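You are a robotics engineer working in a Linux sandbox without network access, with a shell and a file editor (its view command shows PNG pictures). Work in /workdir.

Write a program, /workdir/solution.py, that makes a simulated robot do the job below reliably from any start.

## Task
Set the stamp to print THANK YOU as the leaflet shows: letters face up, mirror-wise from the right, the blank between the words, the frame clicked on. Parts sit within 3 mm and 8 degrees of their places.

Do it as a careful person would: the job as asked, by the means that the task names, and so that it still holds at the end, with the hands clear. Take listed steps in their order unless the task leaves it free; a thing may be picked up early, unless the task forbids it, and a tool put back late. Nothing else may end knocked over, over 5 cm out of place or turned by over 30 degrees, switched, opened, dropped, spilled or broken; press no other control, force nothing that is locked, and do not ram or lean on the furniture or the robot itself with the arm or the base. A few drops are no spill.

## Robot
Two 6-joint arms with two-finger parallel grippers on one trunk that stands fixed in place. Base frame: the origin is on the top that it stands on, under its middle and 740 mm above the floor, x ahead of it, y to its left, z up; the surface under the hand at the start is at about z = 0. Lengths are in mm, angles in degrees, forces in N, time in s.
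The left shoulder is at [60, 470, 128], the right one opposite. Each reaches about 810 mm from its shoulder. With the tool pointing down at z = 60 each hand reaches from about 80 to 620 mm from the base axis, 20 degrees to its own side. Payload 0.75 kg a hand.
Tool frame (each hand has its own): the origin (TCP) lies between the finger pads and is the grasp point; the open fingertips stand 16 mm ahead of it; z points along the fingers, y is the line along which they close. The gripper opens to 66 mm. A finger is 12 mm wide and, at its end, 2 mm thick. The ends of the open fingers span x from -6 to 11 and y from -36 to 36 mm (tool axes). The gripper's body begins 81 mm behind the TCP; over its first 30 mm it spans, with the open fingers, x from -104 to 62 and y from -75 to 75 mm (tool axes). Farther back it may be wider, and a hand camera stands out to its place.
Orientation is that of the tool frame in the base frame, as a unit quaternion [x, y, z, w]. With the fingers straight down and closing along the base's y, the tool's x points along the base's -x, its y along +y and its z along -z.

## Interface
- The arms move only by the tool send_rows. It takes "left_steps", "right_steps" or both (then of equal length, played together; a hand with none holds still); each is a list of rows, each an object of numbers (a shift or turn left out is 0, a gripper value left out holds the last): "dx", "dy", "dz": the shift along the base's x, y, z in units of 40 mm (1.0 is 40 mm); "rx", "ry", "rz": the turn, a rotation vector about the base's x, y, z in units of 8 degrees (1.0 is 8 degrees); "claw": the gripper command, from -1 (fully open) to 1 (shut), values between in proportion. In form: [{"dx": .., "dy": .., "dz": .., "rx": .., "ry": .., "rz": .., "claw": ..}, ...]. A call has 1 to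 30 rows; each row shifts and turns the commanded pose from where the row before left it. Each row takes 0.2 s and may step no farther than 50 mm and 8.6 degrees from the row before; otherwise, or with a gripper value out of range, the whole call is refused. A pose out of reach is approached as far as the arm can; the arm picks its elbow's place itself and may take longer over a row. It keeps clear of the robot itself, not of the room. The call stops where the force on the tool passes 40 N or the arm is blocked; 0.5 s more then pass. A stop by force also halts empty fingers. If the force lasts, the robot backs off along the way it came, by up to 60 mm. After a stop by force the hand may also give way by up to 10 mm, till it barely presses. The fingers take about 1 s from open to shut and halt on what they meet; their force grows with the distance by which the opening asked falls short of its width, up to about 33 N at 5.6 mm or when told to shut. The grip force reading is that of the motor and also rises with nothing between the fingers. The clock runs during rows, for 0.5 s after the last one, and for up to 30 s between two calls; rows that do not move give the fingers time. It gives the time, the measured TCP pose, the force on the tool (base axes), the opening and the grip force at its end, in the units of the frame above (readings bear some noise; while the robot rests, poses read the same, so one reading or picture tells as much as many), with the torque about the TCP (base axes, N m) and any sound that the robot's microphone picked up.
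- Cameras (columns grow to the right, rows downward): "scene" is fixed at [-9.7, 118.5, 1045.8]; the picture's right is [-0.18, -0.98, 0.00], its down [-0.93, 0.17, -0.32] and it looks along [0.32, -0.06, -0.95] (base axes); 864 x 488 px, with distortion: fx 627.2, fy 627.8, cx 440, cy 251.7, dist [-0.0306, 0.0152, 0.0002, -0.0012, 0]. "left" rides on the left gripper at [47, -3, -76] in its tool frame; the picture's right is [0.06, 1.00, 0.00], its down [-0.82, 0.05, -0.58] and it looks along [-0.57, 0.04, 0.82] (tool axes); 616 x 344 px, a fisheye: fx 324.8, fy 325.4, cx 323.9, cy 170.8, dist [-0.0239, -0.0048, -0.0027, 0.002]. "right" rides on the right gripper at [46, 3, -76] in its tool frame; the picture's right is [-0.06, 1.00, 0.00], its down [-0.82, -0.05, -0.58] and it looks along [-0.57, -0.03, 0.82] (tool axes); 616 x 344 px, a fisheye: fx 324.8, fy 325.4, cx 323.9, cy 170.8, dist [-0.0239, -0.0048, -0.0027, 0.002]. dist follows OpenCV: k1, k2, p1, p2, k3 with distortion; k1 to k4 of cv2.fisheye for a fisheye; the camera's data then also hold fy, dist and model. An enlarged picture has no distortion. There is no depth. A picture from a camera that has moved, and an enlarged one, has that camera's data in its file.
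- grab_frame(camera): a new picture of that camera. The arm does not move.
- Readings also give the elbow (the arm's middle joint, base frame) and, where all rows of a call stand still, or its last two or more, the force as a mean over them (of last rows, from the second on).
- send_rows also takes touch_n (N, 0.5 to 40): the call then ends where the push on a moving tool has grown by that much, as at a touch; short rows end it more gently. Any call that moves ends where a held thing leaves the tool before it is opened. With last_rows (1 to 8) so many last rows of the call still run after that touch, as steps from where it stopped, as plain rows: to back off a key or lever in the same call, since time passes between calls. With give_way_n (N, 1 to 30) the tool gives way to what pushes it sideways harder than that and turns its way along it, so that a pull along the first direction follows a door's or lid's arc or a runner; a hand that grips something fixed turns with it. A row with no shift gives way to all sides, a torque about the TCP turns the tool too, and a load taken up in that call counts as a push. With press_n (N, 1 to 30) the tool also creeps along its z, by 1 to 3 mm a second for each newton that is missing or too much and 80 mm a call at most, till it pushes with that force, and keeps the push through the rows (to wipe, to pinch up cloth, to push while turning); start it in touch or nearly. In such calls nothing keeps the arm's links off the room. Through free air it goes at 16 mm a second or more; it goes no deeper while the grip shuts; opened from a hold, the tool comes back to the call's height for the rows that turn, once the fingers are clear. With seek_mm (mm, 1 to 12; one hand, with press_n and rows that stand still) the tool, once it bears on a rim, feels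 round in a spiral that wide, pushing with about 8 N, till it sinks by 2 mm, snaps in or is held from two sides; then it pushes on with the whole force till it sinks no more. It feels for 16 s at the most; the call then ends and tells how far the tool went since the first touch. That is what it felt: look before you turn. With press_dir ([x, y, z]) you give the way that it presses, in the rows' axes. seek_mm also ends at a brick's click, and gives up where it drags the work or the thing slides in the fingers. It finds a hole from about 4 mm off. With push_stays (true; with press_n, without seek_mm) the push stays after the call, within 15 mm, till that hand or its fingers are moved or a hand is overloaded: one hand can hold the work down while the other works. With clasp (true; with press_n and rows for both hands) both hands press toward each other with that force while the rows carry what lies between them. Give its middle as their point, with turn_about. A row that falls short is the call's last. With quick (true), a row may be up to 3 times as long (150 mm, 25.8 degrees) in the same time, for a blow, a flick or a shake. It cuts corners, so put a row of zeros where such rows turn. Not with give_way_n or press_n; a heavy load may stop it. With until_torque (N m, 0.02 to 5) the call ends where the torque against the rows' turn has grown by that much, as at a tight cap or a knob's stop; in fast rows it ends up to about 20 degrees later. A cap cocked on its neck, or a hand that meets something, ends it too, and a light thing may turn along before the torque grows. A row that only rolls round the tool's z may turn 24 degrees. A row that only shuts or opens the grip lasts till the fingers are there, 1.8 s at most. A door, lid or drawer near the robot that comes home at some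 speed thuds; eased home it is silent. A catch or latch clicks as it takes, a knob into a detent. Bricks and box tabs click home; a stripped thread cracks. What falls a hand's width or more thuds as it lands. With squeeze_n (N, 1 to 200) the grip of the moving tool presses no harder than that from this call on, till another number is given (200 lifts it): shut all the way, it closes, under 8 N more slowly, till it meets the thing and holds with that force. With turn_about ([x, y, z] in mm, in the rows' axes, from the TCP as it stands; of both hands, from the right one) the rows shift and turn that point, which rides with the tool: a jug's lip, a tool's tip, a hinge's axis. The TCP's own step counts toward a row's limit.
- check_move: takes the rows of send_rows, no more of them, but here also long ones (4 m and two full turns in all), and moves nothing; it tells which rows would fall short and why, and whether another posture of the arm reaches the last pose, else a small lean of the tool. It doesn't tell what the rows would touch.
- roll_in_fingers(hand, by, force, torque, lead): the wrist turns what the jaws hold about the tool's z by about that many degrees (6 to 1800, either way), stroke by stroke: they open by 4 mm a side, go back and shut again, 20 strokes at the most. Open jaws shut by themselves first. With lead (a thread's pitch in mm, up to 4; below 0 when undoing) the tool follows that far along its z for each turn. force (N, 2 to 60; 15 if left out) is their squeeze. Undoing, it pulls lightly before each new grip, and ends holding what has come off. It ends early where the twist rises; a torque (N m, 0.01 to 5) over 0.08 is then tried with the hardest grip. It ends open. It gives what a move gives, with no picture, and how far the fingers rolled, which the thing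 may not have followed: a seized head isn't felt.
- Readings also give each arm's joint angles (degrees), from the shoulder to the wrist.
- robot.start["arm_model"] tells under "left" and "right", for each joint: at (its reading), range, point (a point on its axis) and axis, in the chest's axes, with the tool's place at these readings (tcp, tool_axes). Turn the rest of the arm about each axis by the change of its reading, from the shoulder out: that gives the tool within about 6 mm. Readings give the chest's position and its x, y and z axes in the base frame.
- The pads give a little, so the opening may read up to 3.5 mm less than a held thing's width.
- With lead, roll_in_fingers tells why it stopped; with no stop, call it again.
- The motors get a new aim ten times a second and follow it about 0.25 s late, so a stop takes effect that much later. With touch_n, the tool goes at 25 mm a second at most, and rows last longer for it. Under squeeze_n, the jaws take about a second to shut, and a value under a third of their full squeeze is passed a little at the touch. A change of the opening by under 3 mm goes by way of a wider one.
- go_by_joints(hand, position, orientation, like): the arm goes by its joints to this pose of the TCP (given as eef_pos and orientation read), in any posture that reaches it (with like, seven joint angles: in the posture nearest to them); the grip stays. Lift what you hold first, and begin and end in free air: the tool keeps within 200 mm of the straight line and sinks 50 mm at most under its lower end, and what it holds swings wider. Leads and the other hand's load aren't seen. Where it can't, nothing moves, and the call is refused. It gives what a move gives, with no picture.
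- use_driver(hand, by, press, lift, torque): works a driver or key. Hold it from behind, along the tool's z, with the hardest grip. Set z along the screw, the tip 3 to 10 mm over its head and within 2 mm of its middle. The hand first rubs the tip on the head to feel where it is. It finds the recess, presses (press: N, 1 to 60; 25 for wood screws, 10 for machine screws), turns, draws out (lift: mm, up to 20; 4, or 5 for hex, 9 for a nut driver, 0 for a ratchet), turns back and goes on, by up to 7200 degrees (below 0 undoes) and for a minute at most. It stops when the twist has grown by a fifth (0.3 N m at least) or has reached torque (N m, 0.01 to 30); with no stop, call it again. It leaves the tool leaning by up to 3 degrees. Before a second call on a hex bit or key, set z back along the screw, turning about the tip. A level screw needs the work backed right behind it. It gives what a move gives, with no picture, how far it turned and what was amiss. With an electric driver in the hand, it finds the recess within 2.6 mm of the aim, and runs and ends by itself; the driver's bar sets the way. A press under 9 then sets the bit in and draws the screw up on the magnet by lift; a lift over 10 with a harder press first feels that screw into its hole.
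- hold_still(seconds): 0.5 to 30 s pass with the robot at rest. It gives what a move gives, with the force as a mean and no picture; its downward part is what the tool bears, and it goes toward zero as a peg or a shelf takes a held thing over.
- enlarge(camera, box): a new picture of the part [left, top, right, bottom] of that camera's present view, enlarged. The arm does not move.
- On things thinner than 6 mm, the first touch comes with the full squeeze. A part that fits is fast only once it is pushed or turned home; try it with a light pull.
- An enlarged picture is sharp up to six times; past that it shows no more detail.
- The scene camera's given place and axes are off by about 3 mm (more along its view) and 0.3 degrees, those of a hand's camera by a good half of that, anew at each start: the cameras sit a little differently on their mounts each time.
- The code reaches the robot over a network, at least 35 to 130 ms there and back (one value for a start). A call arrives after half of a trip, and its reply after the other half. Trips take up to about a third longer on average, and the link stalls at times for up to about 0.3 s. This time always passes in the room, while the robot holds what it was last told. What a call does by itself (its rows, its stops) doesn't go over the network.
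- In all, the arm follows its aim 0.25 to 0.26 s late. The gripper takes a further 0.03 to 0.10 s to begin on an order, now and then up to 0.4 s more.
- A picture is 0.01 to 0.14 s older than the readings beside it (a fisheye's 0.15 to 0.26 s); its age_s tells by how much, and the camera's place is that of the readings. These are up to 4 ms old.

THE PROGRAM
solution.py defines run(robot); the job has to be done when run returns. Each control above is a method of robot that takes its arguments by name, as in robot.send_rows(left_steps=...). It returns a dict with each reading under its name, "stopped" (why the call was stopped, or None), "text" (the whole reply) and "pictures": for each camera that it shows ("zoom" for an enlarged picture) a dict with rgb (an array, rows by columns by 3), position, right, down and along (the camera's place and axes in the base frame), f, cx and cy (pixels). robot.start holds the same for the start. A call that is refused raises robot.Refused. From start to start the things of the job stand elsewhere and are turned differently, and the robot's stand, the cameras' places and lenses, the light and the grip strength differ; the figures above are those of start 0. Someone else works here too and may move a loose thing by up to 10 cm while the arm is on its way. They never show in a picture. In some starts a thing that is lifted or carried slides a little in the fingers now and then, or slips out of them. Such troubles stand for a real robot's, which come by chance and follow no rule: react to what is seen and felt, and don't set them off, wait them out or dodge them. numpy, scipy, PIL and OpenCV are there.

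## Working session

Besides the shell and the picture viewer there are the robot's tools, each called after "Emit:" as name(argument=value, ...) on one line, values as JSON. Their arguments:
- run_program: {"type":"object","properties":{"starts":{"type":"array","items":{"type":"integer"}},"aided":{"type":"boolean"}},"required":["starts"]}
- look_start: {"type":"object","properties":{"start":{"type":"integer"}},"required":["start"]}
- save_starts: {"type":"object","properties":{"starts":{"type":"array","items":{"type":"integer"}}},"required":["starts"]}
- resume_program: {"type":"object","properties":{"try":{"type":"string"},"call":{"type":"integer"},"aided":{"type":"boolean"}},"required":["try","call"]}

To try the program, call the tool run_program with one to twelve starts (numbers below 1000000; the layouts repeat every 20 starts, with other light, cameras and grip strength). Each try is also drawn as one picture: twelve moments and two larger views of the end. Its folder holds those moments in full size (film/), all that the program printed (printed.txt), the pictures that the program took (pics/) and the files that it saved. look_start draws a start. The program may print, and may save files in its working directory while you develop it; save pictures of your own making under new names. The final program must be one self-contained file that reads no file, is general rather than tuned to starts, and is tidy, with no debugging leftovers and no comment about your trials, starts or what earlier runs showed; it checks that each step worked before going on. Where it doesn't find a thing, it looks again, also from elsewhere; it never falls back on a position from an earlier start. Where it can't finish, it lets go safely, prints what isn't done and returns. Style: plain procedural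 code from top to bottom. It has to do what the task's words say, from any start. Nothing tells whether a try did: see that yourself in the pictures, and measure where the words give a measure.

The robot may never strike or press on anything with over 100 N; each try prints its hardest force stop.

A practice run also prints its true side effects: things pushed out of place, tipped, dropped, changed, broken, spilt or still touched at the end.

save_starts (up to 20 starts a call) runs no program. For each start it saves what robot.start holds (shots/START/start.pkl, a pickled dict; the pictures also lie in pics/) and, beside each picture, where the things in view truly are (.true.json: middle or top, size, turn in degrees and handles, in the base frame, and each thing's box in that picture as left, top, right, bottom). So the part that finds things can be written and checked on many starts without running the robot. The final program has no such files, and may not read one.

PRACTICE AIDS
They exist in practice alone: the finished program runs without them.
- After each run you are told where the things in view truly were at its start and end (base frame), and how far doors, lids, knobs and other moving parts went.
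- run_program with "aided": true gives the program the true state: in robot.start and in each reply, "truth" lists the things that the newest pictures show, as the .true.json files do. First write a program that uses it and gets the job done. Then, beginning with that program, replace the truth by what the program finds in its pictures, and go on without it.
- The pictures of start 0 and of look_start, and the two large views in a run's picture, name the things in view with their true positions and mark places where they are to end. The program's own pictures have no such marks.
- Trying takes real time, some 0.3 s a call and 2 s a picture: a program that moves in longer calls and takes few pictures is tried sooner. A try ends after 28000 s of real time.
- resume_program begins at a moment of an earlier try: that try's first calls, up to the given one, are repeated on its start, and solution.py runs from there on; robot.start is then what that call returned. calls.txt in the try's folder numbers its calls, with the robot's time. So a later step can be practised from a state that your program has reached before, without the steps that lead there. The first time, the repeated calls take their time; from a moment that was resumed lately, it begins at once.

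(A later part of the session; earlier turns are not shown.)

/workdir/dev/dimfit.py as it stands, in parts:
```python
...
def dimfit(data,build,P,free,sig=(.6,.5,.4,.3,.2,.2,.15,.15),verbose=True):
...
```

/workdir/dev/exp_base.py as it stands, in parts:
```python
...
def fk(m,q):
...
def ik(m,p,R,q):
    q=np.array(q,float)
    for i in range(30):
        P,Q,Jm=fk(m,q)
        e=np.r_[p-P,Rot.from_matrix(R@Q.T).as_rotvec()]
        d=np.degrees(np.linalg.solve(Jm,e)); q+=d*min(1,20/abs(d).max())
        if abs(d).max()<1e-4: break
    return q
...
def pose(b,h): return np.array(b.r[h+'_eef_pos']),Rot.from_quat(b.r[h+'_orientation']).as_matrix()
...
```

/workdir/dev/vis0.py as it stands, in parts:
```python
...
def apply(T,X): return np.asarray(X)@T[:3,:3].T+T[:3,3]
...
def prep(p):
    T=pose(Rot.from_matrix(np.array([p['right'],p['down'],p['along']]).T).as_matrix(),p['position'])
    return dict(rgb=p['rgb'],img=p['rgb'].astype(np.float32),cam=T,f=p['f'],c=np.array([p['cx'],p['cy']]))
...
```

View /workdir/v/a.png

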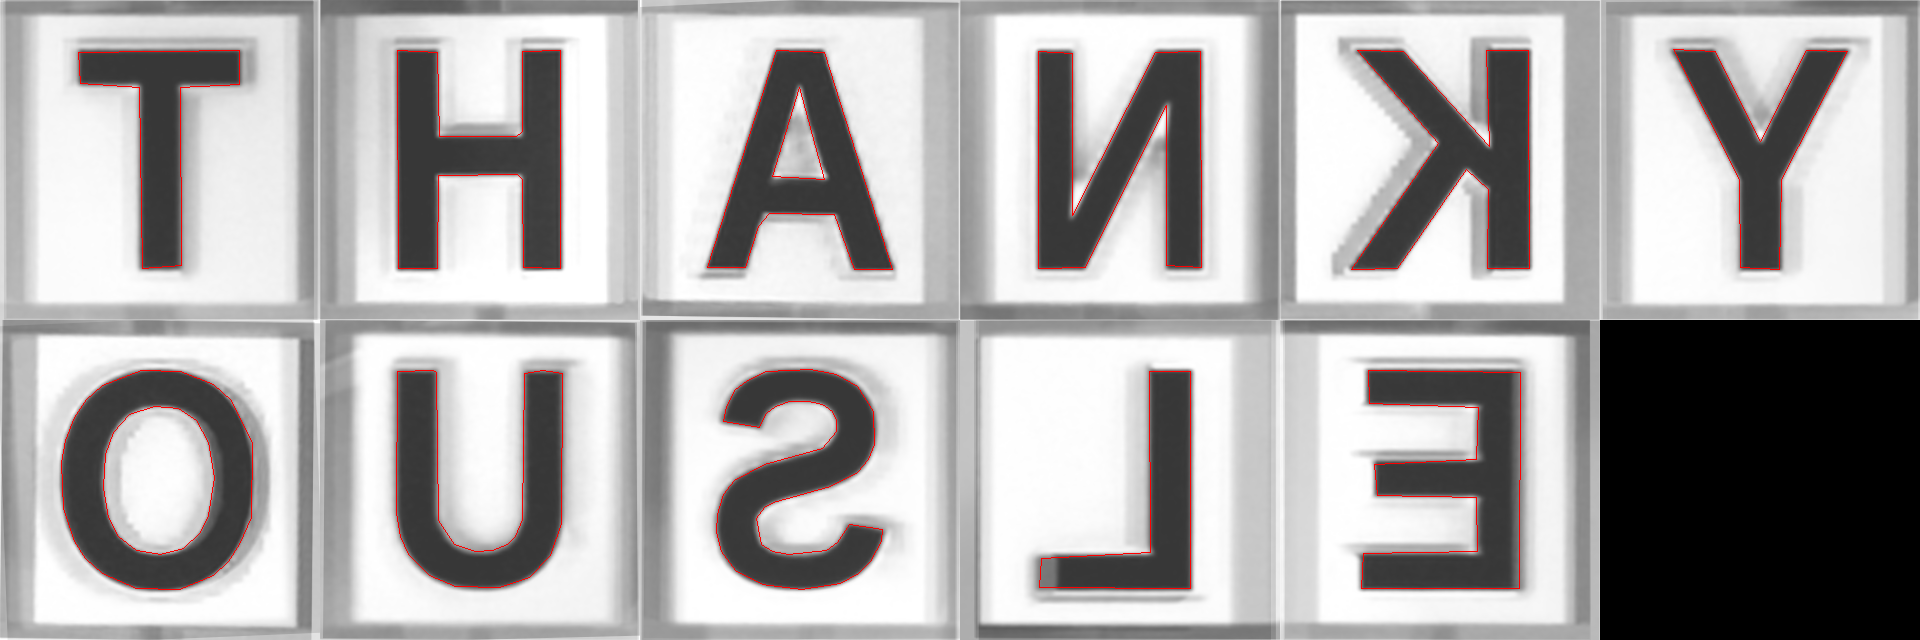

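```bash
cd /workdir; cat > dev/glyph.py <<'EOF'
import numpy as np
def mirrored(half): return half+[(-x,y) for x,y in half[::-1] if x]
def oval(a,b,y=0,start=0,stop=360,n=16):
    t=np.radians(np.linspace(start,stop,n,endpoint=stop-start!=360)); c,s=np.cos(t),np.sin(t)
    return list(zip(a*np.sign(c)*abs(c)**.9,y+b*np.sign(s)*abs(s)**.9))
H=5.47
GL={'t':[mirrored([(4.05,H),(4.05,3.72),(.98,3.72),(.98,-H)])],
'h':[mirrored([(2.1,1.18),(2.1,H),(4.08,H),(4.08,-H),(2.1,-H),(2.1,-.75)])],
'a':[mirrored([(1.2,H),(4.66,-H),(2.7,-H),(1.85,-2.68)]),[(0,3.85),(1.35,-.93),(-1.35,-.93)]],
'n':[[(4.07,H),(1.75,H),(-2.35,-2.9),(-2.35,H),(-4.07,H),(-4.07,-H),(-1.75,-H),(2.35,2.9),(2.35,-H),(4.07,-H)]],
'k':[[(4.45,H),(2.45,H),(2.45,.55),(-1.85,H),(-4.15,H),(-.05,.85),(-4.45,-H),(-2.15,-H),(1.3,-.42),(2.45,-1.45),(2.45,-H),(4.45,-H)]],
'y':[mirrored([(0,.85),(2.28,H),(4.38,H),(1,-1),(1,-H)])],
'o':[oval(4.82,5.5,n=20),oval(2.77,3.72)],
'u':[[(-4.15,H)]+oval(4.17,4.3,-1.2,180,360,9)+[(4.15,H),(2.17,H)]+oval(2.17,2.5,-1.15,360,180,7)+[(-2.17,H)]],
's':[[(-3.9,2.9),(-2.9,4.7),(-1.5,5.35),(0,5.5),(1.7,5.25),(3.1,4.3),(3.75,2.6),(3.2,.9),(1.8,-.2),(-1.3,-1.15),(-2.2,-2.1),(-1.8,-3.3),(0,-3.75),(1.6,-3.35),(2.3,-2.2),(4.15,-2.5),(3.2,-4.4),(1.8,-5.25),(0,-5.5),(-2,-5.2),(-3.5,-4.1),(-4.17,-2.3),(-3.6,-.5),(-2,.6),(1,1.45),(1.8,2.5),(1.4,3.5),(0,3.9),(-1.4,3.55),(-2.05,2.6)]],
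'l':[[(3.52,H),(1.5,H),(1.5,-3.68),(-3.52,-3.68),(-3.52,-H),(3.52,-H)]],
'e':[[(3.95,H),(-3.6,H),(-3.6,3.7),(1.9,3.7),(1.9,.95),(-3.2,.95),(-3.2,-.82),(1.9,-.82),(1.9,-3.68),(-3.95,-3.68),(-3.95,-H),(3.95,-H)]],'blank':None}
EOF
cat > dev/a7.py <<'EOF'
import sys; sys.path.insert(0,'dev'); from a5 import *; from glyph import GL
import exp_base as X
from scipy.optimize import least_squares
P.update(fy=10.45,fz=11.8,hy=7.45,px=6.75,py=7.25,pz=27.8,rf=1.0,rh=.7)
data=[d for d in pickle.load(open('dev/looks.pkl','rb')) if d['sc']>.72]
P,Ts=dimfit([(prep(d['raw']),d['T'],dict(blank=d['name']=='blank',glyph=GL[d['name']])) for d in data],block2,P,['fy','fz','hx','hy','px','py','pz','pb','rf','rh','ls'],sig=(.2,.15,.15,.1,.1))
for d,T in zip(data,Ts): d['T']=T
pickle.dump(data,open('dev/looks2.pkl','wb'))
EOF
cat > dev/a8.py <<'EOF'
import sys; sys.path.insert(0,'dev'); from util import *; from vis0 import *
import exp_base as X
from scipy.optimize import least_squares
data=pickle.load(open('dev/looks2.pkl','rb'))
for s in (1,3,7,11,14,18):
  for h in ('left','right'):
    D=[d for d in data if d['s']==s and d['h']==h]; obs=[]
    for d in D:
        r=d['r']; tool=pose(Rot.from_quat(r[h+'_orientation']).as_matrix(),r[h+'_eef_pos']); true=d['T0']@inv(d['T'])@tool
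        q=X.ik(d['arm'],tool[:3,3],tool[:3,:3],np.array(r[h+'_joint angles'])[X.J])
        obs.append((q,inv(tool)@d['T'],d['T0']))
        if s in (1,14): print('   ',d['name'],q.round(0),'dp',true[:3,3]-tool[:3,3],'dR',Rot.from_matrix(true[:3,:3]@tool[:3,:3].T).as_rotvec(degrees=True))
    def res(x):
        out=[]
        for q,rel,T0 in obs:
            p,R,_=X.fk(D[0]['arm'],q+x[:6]); T=pose(R,p+x[6:9])@rel
            out+=list(apply(T,[0,0,20])-apply(T0,[0,0,20]))+list(Rot.from_matrix(T[:3,:3]@T0[:3,:3].T).as_rotvec(degrees=True))
        return np.r_[out,x[:6]*.05,x[6:]*w]
    for w in (10,.03):
        x=least_squares(res,np.zeros(9)).x; print(s,h,len(D),x,'rms',np.sqrt((res(x)[:-9].reshape(-1,6)**2).mean(0)))
EOF
python3 dev/a7.py; python3 dev/a8.py
```

```text
{'fy': 10.36, 'fz': 11.72, 'hx': 7.0, 'hy': 7.38, 'px': 6.69, 'py': 7.22, 'pz': 27.88, 'pb': 26.03, 'rf': 1.13, 'rh': 0.79, 'ls': 1.0} [0.9  0.88 0.91 0.93 0.91 0.94 0.94 0.93 0.9  0.94 0.92 0.85 0.83 0.89 0.92 0.85 0.89 0.89 0.89 0.88 0.89 0.91 0.9  0.9  0.9  0.91 0.89 0.9  0.92 0.88 0.83 0.88 0.9  0.86 0.86 0.88 0.88 0.89 0.95
 0.84 0.89 0.88 0.92 0.92 0.89 0.94 0.93 0.94 0.75 0.85 0.8  0.88 0.9  0.88 0.85 0.89 0.88 0.89 0.82]
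    s [ 45.  -3. 118.   0.  67. -62.] dp [-2.36 -8.69 -3.67] dR [ 0.43 -2.7  -2.31]
    blank [ 69.  -3. 119. -20.  72. -63.] dp [-3.58 -8.05 -2.93] dR [-1.9  -0.63 -2.59]
    n [45. 17. 91.  0. 73.  9.] dp [ 1.52 -7.95 -3.89] dR [ 0.23 -2.13 -2.6 ]
    h [ 55.  11. 100.   0.  70.  66.] dp [ 1.99 -6.72 -4.44] dR [-0.34 -2.13 -2.2 ]
1 left 4 [ 0.78  0.05  0.69 -0.49 -2.69 -1.23 -0.01 -0.01  0.  ] rms [2.38 1.15 0.6  1.14 0.68 0.28]
1 left 4 [ -1.04   0.07   4.02  -1.2   -6.14  -2.44  -6.9  -14.41  15.84] rms [0.74 0.87 0.45 0.94 0.35 0.68]
    t [ 61. -27. 140.   0.  67.  -4.] dp [ 1.93 -4.47 -1.25] dR [-1.7   0.76  1.82]
    e [ 38. -11. 126.  -0.  66. -58.] dp [ 1.03 -3.01 -1.22] dR [-1.35  0.97  1.65]
    k [  31.   20.   86.   -0.   75. -145.] dp [ 0.24 -1.55 -1.76] dR [-0.67  0.42  2.18]
    l [ 25.   1. 117.  22.  60. -86.] dp [-0.14 -0.67 -1.55] dR [-0.85  0.47  2.53]
    o [ 56.  -1. 116.   0.  67. -55.] dp [ 1.95 -3.49 -1.34] dR [-1.63  0.58  1.87]
    y [  56.   16.   92.   -0.   73. -115.] dp [ 0.85 -3.7  -1.6 ] dR [-1.48  0.2   2.33]
    a [79. 13. 99. -0. 69. 61.] dp [ 2.91 -5.52 -2.48] dR [-1.48  0.59  1.96]
1 right 7 [-0.1   0.45 -0.21 -0.59  0.99 -1.61  0.04 -0.01 -0.  ] rms [0.88 1.71 0.59 0.29 0.44 0.38]
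1 right 7 [ 0.38  0.2   0.02 -0.14  1.16 -1.58  5.53 -1.71 -0.58] rms [0.46 0.24 0.29 0.37 0.39 0.24]
3 left 4 [ 1.46  0.52  0.31 -3.91 -0.85  3.65  0.01 -0.   -0.  ] rms [1.16 1.01 0.62 0.53 0.63 0.29]
3 left 4 [ 1.58  0.16 -0.13 -3.53  0.35  3.66  3.4  -0.53 -4.73] rms [0.72 0.98 0.48 0.57 0.31 0.32]
3 right 5 [ 2.41  0.97 -0.33 -6.24 -0.13 -0.43  0.01  0.01 -0.  ] rms [1.4  0.96 1.22 0.39 0.33 0.37]
3 right 5 [ 2.09 -0.11  0.93 -6.33 -0.09 -0.87  3.58  6.84 -0.64] rms [0.37 0.61 1.14 0.36 0.4  0.3 ]
7 left 3 [ 1.55  0.32  0.98 -3.87 -3.12  0.86 -0.01 -0.01  0.  ] rms [1.57 1.32 0.72 0.62 0.23 0.27]
7 left 3 [ 0.94  0.54  2.18 -4.36 -4.52  0.48 -4.39 -5.22  7.16] rms [0.77 0.59 0.75 0.41 0.18 0.27]
7 right 6 [-0.83 -0.69  1.68  3.88 -1.84  1.36 -0.02 -0.04 -0.01] rms [2.08 1.45 0.49 1.62 0.82 0.4 ]
7 right 6 [-0.45 -0.58  0.55  4.11 -1.99  1.92 -3.48 -8.1  -4.62] rms [1.16 0.9  0.47 0.82 0.19 0.24]
11 left 4 [ 0.64  0.14  0.05 -1.59 -0.37  0.28 -0.   -0.01 -0.  ] rms [0.32 0.5  0.33 0.18 0.2  0.21]
11 left 4 [ 0.37  0.11  0.01 -1.75 -0.34  0.06 -1.68 -2.24 -0.36] rms [0.1  0.25 0.26 0.15 0.25 0.22]
11 right 4 [ 0.95 -0.65  0.3   0.29 -2.04  2.82 -0.02 -0.02  0.  ] rms [2.1  1.48 0.83 0.39 0.58 0.28]
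11 right 4 [ 1.3   0.22 -2.59  0.01 -0.48  3.37 -5.3  -9.64 -8.41] rms [0.39 0.35 0.31 0.27 0.16 0.41]
    s [ 35.  -9. 126.  21.  56. 107.] dp [ 1.16 -3.41  0.11] dR [-0.72  0.13  0.81]
    n [ 35.  -6. 123.  12.  47. 147.] dp [ 0.87 -2.48 -1.11] dR [-1.21  0.32  1.08]
    u [ 73.  15.  99. -11.  83. 150.] dp [-1.76 -2.06 -0.81] dR [-1.82  1.34  0.94]
    blank [ 42.  35.  63.  -0.  84. 146.] dp [-1.25  0.1  -2.02] dR [-1.96  0.18  1.  ]
    t [ 48.  31.  71.  -0.  81. 165.] dp [-1.15 -0.75 -1.19] dR [-1.73  0.39  0.53]
14 left 5 [-0.28  0.34 -0.22  1.23 -0.26  0.13 -0.01 -0.   -0.01] rms [0.41 1.04 0.61 0.84 0.4  0.23]
14 left 5 [-0.41  0.19 -1.12  1.01  0.51  0.15 -3.02  0.64 -5.62] rms [0.26 0.19 0.66 0.76 0.31 0.19]
    a [ 48. -19. 132.  -0.  66.  55.] dp [ 0.02 -2.3  -1.94] dR [ 0.41  2.58 -1.8 ]
    e [ 55.   4. 113. -14.  79. 140.] dp [ 0.62 -6.87 -1.06] dR [ 0.67  1.63 -2.23]
    k [  32.   17.   90.   -0.   74. -121.] dp [-2.08 -3.   -2.33] dR [ 0.31  1.83 -1.26]
    l [ 24.   2. 116.  22.  61. -89.] dp [-1.58  1.18 -0.04] dR [ 0.22  2.24 -1.12]
    o [  41.   35.   61.   -0.   85. -124.] dp [-0.61 -4.29 -0.89] dR [ 0.15  1.7  -0.8 ]
    y [77. 23. 84.  0. 75.  5.] dp [ 1.61 -4.27  1.89] dR [-1.06  2.34 -1.99]
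14 right 6 [-0.65  0.01  0.2   1.    0.79  0.51  0.02  0.   -0.01] rms [1.15 1.31 1.36 0.49 0.84 0.39]
14 right 6 [-0.48 -0.43 -0.49  1.17  2.19  0.62  2.75 -0.3  -6.71] rms [0.82 0.88 1.21 0.59 0.61 0.35]
18 left 6 [ 1.36  0.24 -0.09 -3.41 -0.85  4.   -0.01 -0.02 -0.  ] rms [0.89 0.77 0.45 0.58 0.5  0.37]
18 left 6 [ 1.14  0.07 -0.2  -3.76 -0.36  3.79 -1.51 -3.49 -1.92] rms [0.58 0.51 0.39 0.43 0.46 0.28]
18 right 5 [-0.48  0.04  0.26  0.6   0.86  1.54  0.03 -0.01 -0.  ] rms [0.85 2.02 0.57 0.34 0.86 0.18]
18 right 5 [ 0.11 -0.41  0.35  1.35  1.39  1.75  6.77 -2.35 -2.2 ] rms [0.28 0.36 0.33 0.5  0.72 0.2 ]
```

```bash
cd /workdir; ls; ls dev; wc -l dev/*.py; cat dev/exp_base.py
```

```text
dev
pics
runs
shots
solution.py
start0
v
a1.py
a2.py
a3.py
a4.py
a5.py
a6.py
a7.py
a8.py
dimfit.py
exp_base.py
glyph.py
glyphs.pkl
kin.py
looks.pkl
looks2.pkl
util.py
vis0.py
   15 dev/a1.py
   24 dev/a2.py
   33 dev/a3.py
   17 dev/a4.py
   38 dev/a5.py
   26 dev/a6.py
    8 dev/a7.py
   20 dev/a8.py
   41 dev/dimfit.py
   82 dev/exp_base.py
   17 dev/glyph.py
   21 dev/kin.py
   16 dev/util.py
  133 dev/vis0.py
  491 total
import numpy as np, pickle
from scipy.spatial.transform import Rotation as Rot
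DOWN=np.diag([-1.,1,-1])
def rz(a): return Rot.from_euler('z',a,degrees=True).as_matrix()
def ry(a): return Rot.from_euler('y',a,degrees=True).as_matrix()
def rx(a): return Rot.from_euler('x',a,degrees=True).as_matrix()
J=[0,1,3,4,5,6]
def fk(m,q):
    R=np.eye(3); t=np.zeros(3); ax=[]; pt=[]
    for k,j in enumerate(J):
        a=np.array(m['axis'][j]); a=a/np.linalg.norm(a); p=np.array(m['point'][j])
        ax.append(R@a); pt.append(R@p+t)
        Q=Rot.from_rotvec(a*np.radians(q[k]-m['at'][j])).as_matrix()
        t=R@(p-Q@p)+t; R=R@Q
    P=R@np.array(m['tcp'])+t
    Jm=np.array([np.r_[np.cross(a,P-p),a] for a,p in zip(ax,pt)]).T
    return P+[0,0,128], Rot.from_matrix(R@np.array(m['tool_axes']).T).as_matrix(), Jm
def ik(m,p,R,q):
    q=np.array(q,float)
    for i in range(30):
        P,Q,Jm=fk(m,q)
        e=np.r_[p-P,Rot.from_matrix(R@Q.T).as_rotvec()]
        d=np.degrees(np.linalg.solve(Jm,e)); q+=d*min(1,20/abs(d).max())
        if abs(d).max()<1e-4: break
    return q
class B: pass
def setup(robot):
    b=B(); b.robot=robot; b.log=[]; b.r=robot.start; b.m=robot.start['arm_model']
    b.cmd={h:[np.array(robot.start[h+'_eef_pos']),Rot.from_quat(robot.start[h+'_orientation']).as_matrix()] for h in ('left','right')}
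    return b
def go(b,h,p,R,tag='',n=None,claw=None,still=0,**kw):
    cmd=b.cmd
    d=np.array(p,float)-cmd[h][0]; w=Rot.from_matrix(R@cmd[h][1].T).as_rotvec(degrees=True)
    n=n or int(max(1,np.ceil(np.linalg.norm(d)/25),np.ceil(np.linalg.norm(w)/8)))
    row=dict(zip(('dx','dy','dz','rx','ry','rz'),map(float,list(d/40/n)+list(w/8/n))))
    if claw is not None: row['claw']=claw
    r=b.robot.send_rows(**{h+'_steps':[row]*n+[{'dx':0.}]*still},**kw)
    cmd[h]=[np.array(p,float),R]; b.r=r
    b.log.append((tag,h,np.array(p,float),R,{k:v for k,v in r.items() if k!='pictures'}))
    if r['stopped']: print(tag,r['text'])
    return r
def pose(b,h): return np.array(b.r[h+'_eef_pos']),Rot.from_quat(b.r[h+'_orientation']).as_matrix()
def qnow(b,h): return ik(b.m[h],*pose(b,h),np.array(b.r[h+'_joint angles'])[J])
def pic(b,h,box=None,tag=''):
    r=b.robot.enlarge(camera=h,box=[int(x) for x in box]) if box is not None else b.robot.grab_frame(camera=h)
    b.log.append(('pic',h,tag,list(r['pictures'].values())[0],r.get('truth')))
def fish(p,X):
    X=np.array(X,float)-p['position']; c=np.array([X@p['right'],X@p['down'],X@p['along']])
    r=np.hypot(c[0],c[1])
    if p['model']=='fisheye':
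        th=np.arctan2(r,c[2]); k=th*(1+sum(d*th**(2*i+2) for i,d in enumerate(p['dist'])))/r
    else: k=1/c[2]
    return np.array([p['f']*c[0]*k+p['cx'],p['fy']*c[1]*k+p['cy']])
LO=np.array([-175,-104,2,-175,-105,-175.]); HI=np.array([175,70,178,175,126,175.])
def solve(b,h,p,R):
    s=1 if h=='left' else -1
    az=np.degrees(np.arctan2(s*(470*s-p[1]),p[0]-60))
    q=ik(b.m[h],np.array(p,float),R,[az,20,75,0,85,0]); q=(q+180)%360-180
    P,Q,_=fk(b.m[h],q)
    return q if np.linalg.norm(P-p)<.1 and (q>LO+4).all() and (q<HI-4).all() else None
def travel(b,goals,claw=None,still=0):
    paths={}; n=1
    for h,(p,R) in goals.items():
        q1=solve(b,h,p,R); q0=qnow(b,h); paths[h]=(q0,q1,b.cmd[h][0],np.array(p,float),R)
        Rs=[fk(b.m[h],q0+(q1-q0)*s)[1] for s in np.linspace(0,1,11)]
        ang=max(np.degrees(Rot.from_matrix(x@y.T).magnitude()) for x,y in zip(Rs,Rs[1:]))*10
        n=max(n,int(np.ceil(max(ang/7.5,np.linalg.norm(b.cmd[h][0]-p)/40))))
    rows={}
    for h,(q0,q1,p0,p1,R1) in paths.items():
        R0=b.cmd[h][1]; off=Rot.from_matrix(R0@fk(b.m[h],q0)[1].T).as_rotvec(); rows[h]=[]; Rp=R0
        for i in range(1,n+1):
            R=Rot.from_rotvec(off*(1-i/n)).as_matrix()@fk(b.m[h],q0+(q1-q0)*i/n)[1]
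            w=Rot.from_matrix(R@Rp.T).as_rotvec(degrees=True); Rp=R
            row=dict(zip(('dx','dy','dz','rx','ry','rz'),map(float,list((p1-p0)/40/n)+list(w/8))))
            if claw is not None: row['claw']=claw
            rows[h].append(row)
        rows[h]+=[{'dx':0.}]*still
        b.cmd[h]=[p1,Rp]
    for i in range(0,n+still,30):
        b.r=b.robot.send_rows(**{h+'_steps':r[i:i+30] for h,r in rows.items()})
        if b.r['stopped']: print(b.r['text'])
    for h in goals: b.log.append(('travel',h,*b.cmd[h],{k:v for k,v in b.r.items() if k!='pictures'}))
```

```bash
cd /workdir; cat dev/vis0.py; cat dev/a5.py; cat dev/glyph.py; cat dev/util.py
```

```text
import numpy as np, cv2
from scipy.spatial.transform import Rotation as Rot
EX,EY,EZ=np.eye(3)
def pose(R=np.eye(3),p=(0,0,0)):
    T=np.eye(4); T[:3,:3]=R; T[:3,3]=p; return T
def rotv(v): return Rot.from_rotvec(v,degrees=True).as_matrix()
def apply(T,X): return np.asarray(X)@T[:3,:3].T+T[:3,3]
inv=np.linalg.inv
def prep(p):
    T=pose(Rot.from_matrix(np.array([p['right'],p['down'],p['along']]).T).as_matrix(),p['position'])
    return dict(rgb=p['rgb'],img=p['rgb'].astype(np.float32),cam=T,f=p['f'],c=np.array([p['cx'],p['cy']]))
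def project(pic,X):
    c=(np.asarray(X)-pic['cam'][:3,3])@pic['cam'][:3,:3]
    return pic['f']*c[...,:2]/np.maximum(c[...,2:],1)+pic['c']
def edge(a,b,n1,n2,r=0,step=1.5,w=1,n=None,tag=0):
    a,b,n1,n2=(np.array(v,float) for v in (a,b,n1,n2))
    L=np.linalg.norm(b-a); d=(b-a)/L; trim=r+.4
    n=n or max(1,int(round((round(L)-2*round(trim))/step)))
    t=trim+(L-2*trim)*(np.arange(n)+.5)/n
    P=a+t[:,None]*d-r*(n1+n2)
    return np.hstack([P,np.tile(np.r_[d,n1,n2,r,w,tag],(n,1))])
def hidden(P,eye,boxes):
    out=np.zeros(len(P),bool)
    for T,lo,hi in boxes:
        A=(P-T[:3,3])@T[:3,:3]; d=(eye-T[:3,3])@T[:3,:3]-A
        d[abs(d)<1e-9]=1e-9
        t0,t1=(lo-A)/d,(hi-A)/d
        out|=np.maximum(np.minimum(t0,t1).max(1),0)<np.minimum(np.maximum(t0,t1).min(1),1)
    return out
def outline(E,eye):
    v=eye-E[:,:3]; v/=np.linalg.norm(v,axis=1)[:,None]
    d,n1,n2,r=E[:,3:6],E[:,6:9],E[:,9:12],E[:,12:13]
    f1,f2=(n1*v).sum(1),(n2*v).sum(1)
    s=np.cross(d,v); s/=np.linalg.norm(s,axis=1)[:,None]+1e-9
    s*=np.sign((s*(n1+n2)).sum(1))[:,None]
    crease=(f1>0)&(f2>0)
    P=E[:,:3]+r*np.where(crease[:,None],(n1+n2)*.7071,s)
    return P,(np.maximum(f1,f2)>.03)&~(crease&(np.minimum(f1,f2)<.12)),crease
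def profiles(pic,uv,nrm,reach,step,length):
    img=pic['img']
    if step>1.2:
        key=('blur',round(np.log2(step)*2))
        if key not in pic: pic[key]=cv2.GaussianBlur(img,(0,0),.55*2**(key[1]/2))
        img=pic[key]
    t=np.arange(-reach-1,reach+2)*step
    tan=np.stack([-nrm[:,1],nrm[:,0]],1)
    acc=0
    for k in (-.4,-.2,0,.2,.4):
        g=((uv+tan*k*length[:,None])[:,None]+nrm[:,None]*t[None,:,None]).astype(np.float32)
        acc=acc+cv2.remap(img,g[...,0],g[...,1],cv2.INTER_LINEAR,borderMode=cv2.BORDER_REPLICATE)/5
    g=(acc[:,2:]-acc[:,:-2])/(acc.mean((1,2))[:,None,None]+25)
    lum=g.mean(2)
    return np.sqrt(lum**2+4*((g-lum[...,None])**2).mean(2))
def match(pic,model,T,sigma,others=()):
    E=model['edges']; eye=apply(inv(T),pic['cam'][:3,3])
    P,ok,crease=outline(E,eye)
    ok&=~hidden(P,eye,model['boxes'])
    W=apply(T,P); uv=project(pic,W); h,w=pic['img'].shape[:2]
    ok&=(uv>3).all(1)&(uv<[w-4,h-4]).all(1)
    if others: ok&=~hidden(W,pic['cam'][:3,3],others)
    if 'mask' in pic: ok[ok]&=~pic['mask'][uv[ok,1].astype(int),uv[ok,0].astype(int)]
    idx=np.flatnonzero(ok)
    if len(idx)<6: return None
    W,uv=W[idx],uv[idx]
    tan=project(pic,W+E[idx,3:6]@T[:3,:3].T*.1)-uv; ln=np.linalg.norm(tan,axis=1)+1e-9
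    nrm=np.stack([tan[:,1],-tan[:,0]],1)/ln[:,None]
    scale=pic['f']/np.median((W-pic['cam'][:3,3])@pic['cam'][:3,2])
    s=max(sigma*scale,1.); step=max(.7,s/4); reach=int(np.ceil(2.5*s/step))
    g=profiles(pic,uv,nrm,reach,step,ln*15)
    t=np.arange(-reach,reach+1)*step
    st=g**2/(g**2+.05**2)*g**.25
    peak=np.zeros_like(g,bool); peak[:,1:-1]=(g[:,1:-1]>=g[:,:-2])&(g[:,1:-1]>g[:,2:])
    val=st*peak*np.exp(-.5*(t/s)**2)
    k=np.clip(val.argmax(1),1,len(t)-2); i=np.arange(len(k))
    a,b,c=g[i,k-1],g[i,k],g[i,k+1]
    off=t[k]+step*np.clip(.5*(a-c)/np.minimum(a-2*b+c,-1e-6),-.5,.5)
    q=(b**2/(b**2+.05**2))*(val[i,k]>0)
    return dict(idx=idx,W=W,uv=uv,nrm=nrm,off=off,w=q*E[idx,13],q=q,s=s,scale=scale,crease=crease[idx])
def jac(pic,m,centre):
    R=pic['cam'][:3,:3]; c=(m['W']-pic['cam'][:3,3])@R; n=m['nrm']
    g=np.c_[n,-(n*c[:,:2]).sum(1)/c[:,2]]*(pic['f']/c[:,2:])@R.T
    return np.c_[g,np.cross(m['W']-centre,g)*np.pi/180]
def fit(pic,model,T,sigmas=(2,1.5,1,.7,.4,.3,.2,.15),prior=(10,10,10,5,5,10),others=()):
    T0=T.copy(); T=T.copy()
    for sg in sigmas:
        m=match(pic,model,T,sg,others)
        if m is None: return T,0,None
        A=jac(pic,m,T[:3,3]); x=np.zeros(6)
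        back=np.r_[T0[:3,3]-T[:3,3],Rot.from_matrix(T0[:3,:3]@T[:3,:3].T).as_rotvec(degrees=True)]
        Pw=np.diag(1/np.array(prior,float)**2)
        for it in range(5):
            w=m['w']/(1+((m['off']-A@x)/(m['s']*(1 if it<2 else .5)))**2)**2/m['s']**2*.5
            x=np.linalg.solve(A.T@(A*w[:,None])+Pw,A.T@(w*m['off'])+Pw@back)
        T=pose(rotv(x[3:])@T[:3,:3],T[:3,3]+x[:3])
    m['res']=m['off']-A@x
    return T,float((m['w']*np.exp(-.5*(m['res']/max(1,.15*m['scale']))**2)).sum()/model['edges'][m['idx'],13].sum()),m
def rect(x0,x1,y0,y1,z,side=1,**kw):
    f=lambda n: EZ if side==0 else side*n
    return [edge((x0,y0,z),(x1,y0,z),EZ,f(-EY),**kw),edge((x0,y1,z),(x1,y1,z),EZ,f(EY),**kw),edge((x0,y0,z),(x0,y1,z),EZ,f(-EX),**kw),edge((x1,y0,z),(x1,y1,z),EZ,f(EX),**kw)]
def box_edges(lo,hi,skip=(),**kw):
    out=[]; b=np.array([lo,hi],float); I=np.eye(3)
    for k in range(3):
        i,j=(k+1)%3,(k+2)%3
        for si in (0,1):
            for sj in (0,1):
                if ('bottom' in skip and ((i==2 and si==0) or (j==2 and sj==0))) or ('top' in skip and ((i==2 and si==1) or (j==2 and sj==1))): continue
                a=b[0].copy(); a[i]=b[si,i]; a[j]=b[sj,j]; c=a.copy(); c[k]=b[1,k]
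                out.append(edge(a,c,I[i]*(2*si-1),I[j]*(2*sj-1),**kw))
    return out
def solid(lo,hi,e=.1): return (np.eye(4),np.array(lo,float)+e,np.array(hi,float)-e)
HP=dict(pitch=18.8,pw=8.05,pl=11.5,bl=104,bw=20,step=17.5,ll=60,l0=-39.5,l1=-22.5,y0=-44,y1=24,L=108,th=8,r=2,lz=0)
def holder(P=HP):
    g=type('P',(),P); e=[]
    for k in range(-4,5): e+=rect(k*g.pitch-g.pw,k*g.pitch+g.pw,-g.pl,g.pl,0,side=0,n=6,tag=1)
    e+=box_edges((-g.bl,-g.bw,-g.step),(g.bl,g.bw,0),skip=('bottom',),step=4,tag=2)
    e+=rect(-g.ll,g.ll,g.l0,g.l1,-g.step+g.lz,side=0,step=3,tag=3)
    e+=box_edges((-g.L,g.y0,-g.step-g.th),(g.L,g.y1,-g.step),r=g.r,step=6,w=.4,tag=4)
    return dict(edges=np.vstack(e),boxes=[solid((-g.bl,-g.bw,-g.step),(g.bl,g.bw,0)),solid((-g.L,g.y0,-g.step-g.th),(g.L,g.y1,-g.step),.7)])
BP=dict(fx=7,fy=10.5,fz=12,hx=7,hy=7,hz=26,px=6.9,py=6.9,pz=28,rf=.8,rh=.6)
def block(P=BP,blank=False):
    g=type('P',(),P)
    e=box_edges((-g.fx,-g.fy,0),(g.fx,g.fy,g.fz),r=g.rf,n=8,tag=1)+box_edges((-g.hx,-g.hy,g.fz),(g.hx,g.hy,g.hz),r=g.rh,n=8,skip=('bottom',) if blank else ('bottom','top'),tag=2)
    B=[solid((-g.fx,-g.fy,0),(g.fx,g.fy,g.fz),.35),solid((-g.hx,-g.hy,0),(g.hx,g.hy,g.hz),.3)]
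    if not blank:
        e+=rect(-g.px,g.px,-g.py,g.py,g.pz,n=10,tag=3); B.append(solid((-g.px,-g.py,g.hz-1),(g.px,g.py,g.pz),.05))
    return dict(edges=np.vstack(e),boxes=B)
def draw(pic,m,k=1):
    im=cv2.resize(pic['rgb'],None,fx=k,fy=k,interpolation=cv2.INTER_CUBIC)
    if m is None: return im
    for uv,n,o,q,r in zip(m['uv'],m['nrm'],m['off'],m['q'],m['res']):
        u=(uv+n*(o-r)+.5)*k-.5
        cv2.circle(im,(int(u[0]*16),int(u[1]*16)),16,(0,255,0) if q>.4 and abs(r)<1.5 else (255,0,0),-1,cv2.LINE_AA,4)
    return im
import sys; sys.path.insert(0,'dev'); from dimfit import *
def block2(P,blank=False,glyph=None):
    g=type('P',(),P)
    e=box_edges((-g.fx,-g.fy,0),(g.fx,g.fy,g.fz),r=g.rf,n=8,tag=1)+box_edges((-g.hx,-g.hy,g.fz),(g.hx,g.hy,g.hz),r=g.rh,n=8,skip=('bottom',) if blank else ('bottom','top'),tag=2)
    B=[solid((-g.fx,-g.fy,0),(g.fx,g.fy,g.fz),.35),solid((-g.hx,-g.hy,0),(g.hx,g.hy,g.hz),.3)]
    if not blank:
        e+=rect(-g.px,g.px,-g.py,g.py,g.pz,n=10,tag=3); B.append(solid((-g.px,-g.py,g.hz-1),(g.px,g.py,g.pz),.05))
        for n,a,b in ((EX,g.px,g.py),(-EX,g.px,g.py),(EY,g.py,g.px),(-EY,g.py,g.px)):
            t=np.cross(EZ,n); e.append(edge(n*a-t*b+EZ*g.pb,n*a+t*b+EZ*g.pb,n,n,n=8,tag=4))
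        for poly in glyph or []:
            poly=np.array(poly,float)*g.ls
            for a,b in zip(poly,np.roll(poly,1,0)):
                L=np.linalg.norm(np.subtract(a,b))/g.ls; n=max(1,int(round(L/1.5))); d=np.r_[b-a,0]/np.linalg.norm(b-a)
                for k in range(n): e.append(np.r_[a+(b-a)*(k+.5)/n,g.lz,d,EZ,EZ,0,min(1,L/n),5][None])
    return dict(edges=np.vstack(e),boxes=B)
P=dict(fx=7,fy=10.5,fz=11.8,hx=7,hy=7.5,hz=26,px=6.8,py=7.3,pz=27.7,pb=26,rf=.7,rh=.5,ls=1,lz=29)
if __name__=='__main__':
  data=[]
  for s in (1,3,7,11,14,18):
    truth,M,log=pickle.load(open(f'runs/005_start{s}/log.pkl','rb'))
    for e in log:
        if e[0]!='pic': r=e[4]; continue
        if 'block' not in e[2]: continue
        t=truth[e[2]]
        if t['tilt']: continue
        pic=prep(e[3]); blank='blank' in e[2]; Mo=block2(P,blank)
        T0=pose(rz(t['yaw']),t['centre'][:2]+[t['foot_top_z'][0]]); best=[]
        for dx in range(-12,13,3):
            for dy in range(-12,13,3):
                T=T0.copy(); T[:2,3]+=dx,dy
                T,sc,m=fit(pic,Mo,T,sigmas=(1.5,1,.6),prior=(10,10,5,5,5,10)); best.append((sc,T))
        best.sort(key=lambda x:-x[0])
        best=[fit(pic,Mo,T,sigmas=(1,.7,.5,.3,.2,.15,.15)) for _,T in best[:8]]
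        T,sc,m=max(best,key=lambda x:x[1])
        data.append(dict(s=s,h=e[1],name=e[2].split()[1 if not blank else 0],raw=e[3],T=T,T0=T0,r=r,sc=sc,arm=M[e[1]]))
  pickle.dump(data,open('dev/looks.pkl','wb'))
  print(np.round([d['sc'] for d in data],2))
  P2,Ts=dimfit([(prep(d['raw']),d['T'],dict(blank=d['name']=='blank')) for d in data if d['sc']>.6],block2,P,['fy','fz','hx','hy','px','py','pz','rf','rh'],sig=(.2,.15,.15,.1,.1))
import numpy as np
def mirrored(half): return half+[(-x,y) for x,y in half[::-1] if x]
def oval(a,b,y=0,start=0,stop=360,n=16):
    t=np.radians(np.linspace(start,stop,n,endpoint=stop-start!=360)); c,s=np.cos(t),np.sin(t)
    return list(zip(a*np.sign(c)*abs(c)**.9,y+b*np.sign(s)*abs(s)**.9))
H=5.47
GL={'t':[mirrored([(4.05,H),(4.05,3.72),(.98,3.72),(.98,-H)])],
'h':[mirrored([(2.1,1.18),(2.1,H),(4.08,H),(4.08,-H),(2.1,-H),(2.1,-.75)])],
'a':[mirrored([(1.2,H),(4.66,-H),(2.7,-H),(1.85,-2.68)]),[(0,3.85),(1.35,-.93),(-1.35,-.93)]],
'n':[[(4.07,H),(1.75,H),(-2.35,-2.9),(-2.35,H),(-4.07,H),(-4.07,-H),(-1.75,-H),(2.35,2.9),(2.35,-H),(4.07,-H)]],
'k':[[(4.45,H),(2.45,H),(2.45,.55),(-1.85,H),(-4.15,H),(-.05,.85),(-4.45,-H),(-2.15,-H),(1.3,-.42),(2.45,-1.45),(2.45,-H),(4.45,-H)]],
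'y':[mirrored([(0,.85),(2.28,H),(4.38,H),(1,-1),(1,-H)])],
'o':[oval(4.82,5.5,n=20),oval(2.77,3.72)],
'u':[[(-4.15,H)]+oval(4.17,4.3,-1.2,180,360,9)+[(4.15,H),(2.17,H)]+oval(2.17,2.5,-1.15,360,180,7)+[(-2.17,H)]],
's':[[(-3.9,2.9),(-2.9,4.7),(-1.5,5.35),(0,5.5),(1.7,5.25),(3.1,4.3),(3.75,2.6),(3.2,.9),(1.8,-.2),(-1.3,-1.15),(-2.2,-2.1),(-1.8,-3.3),(0,-3.75),(1.6,-3.35),(2.3,-2.2),(4.15,-2.5),(3.2,-4.4),(1.8,-5.25),(0,-5.5),(-2,-5.2),(-3.5,-4.1),(-4.17,-2.3),(-3.6,-.5),(-2,.6),(1,1.45),(1.8,2.5),(1.4,3.5),(0,3.9),(-1.4,3.55),(-2.05,2.6)]],
'l':[[(3.52,H),(1.5,H),(1.5,-3.68),(-3.52,-3.68),(-3.52,-H),(3.52,-H)]],
'e':[[(3.95,H),(-3.6,H),(-3.6,3.7),(1.9,3.7),(1.9,.95),(-3.2,.95),(-3.2,-.82),(1.9,-.82),(1.9,-3.68),(-3.95,-3.68),(-3.95,-H),(3.95,-H)]],'blank':None}
import numpy as np, cv2, json, pickle
from scipy.spatial.transform import Rotation as Rot
np.set_printoptions(precision=2,suppress=True,linewidth=200)
def loadpic(path):
    p=json.load(open(path.replace('.png','.json'))); p={k:(np.array(v) if isinstance(v,list) else v) for k,v in p.items()}
    p['rgb']=cv2.imread(path)[:,:,::-1].copy(); return p
def proj(p,X):
    X=np.asarray(X,float)-p['position']
    c=np.stack([X@p['right'],X@p['down'],X@p['along']],-1)
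    return np.stack([p['f']*c[...,0]/c[...,2]+p['cx'],p['f']*c[...,1]/c[...,2]+p['cy']],-1)
def ray(p,uv):
    return p['right']*(uv[0]-p['cx'])/p['f']+p['down']*(uv[1]-p['cy'])/p['f']+p['along']
def hit(p,uv,z):
    d=ray(p,uv); return p['position']+d*(z-p['position'][2])/d[2]
def rz(a): return Rot.from_euler('z',a,degrees=True).as_matrix()
def save(n,rgb): cv2.imwrite(f'/workdir/v/{n}.png',np.ascontiguousarray(rgb[:,:,::-1]))
```

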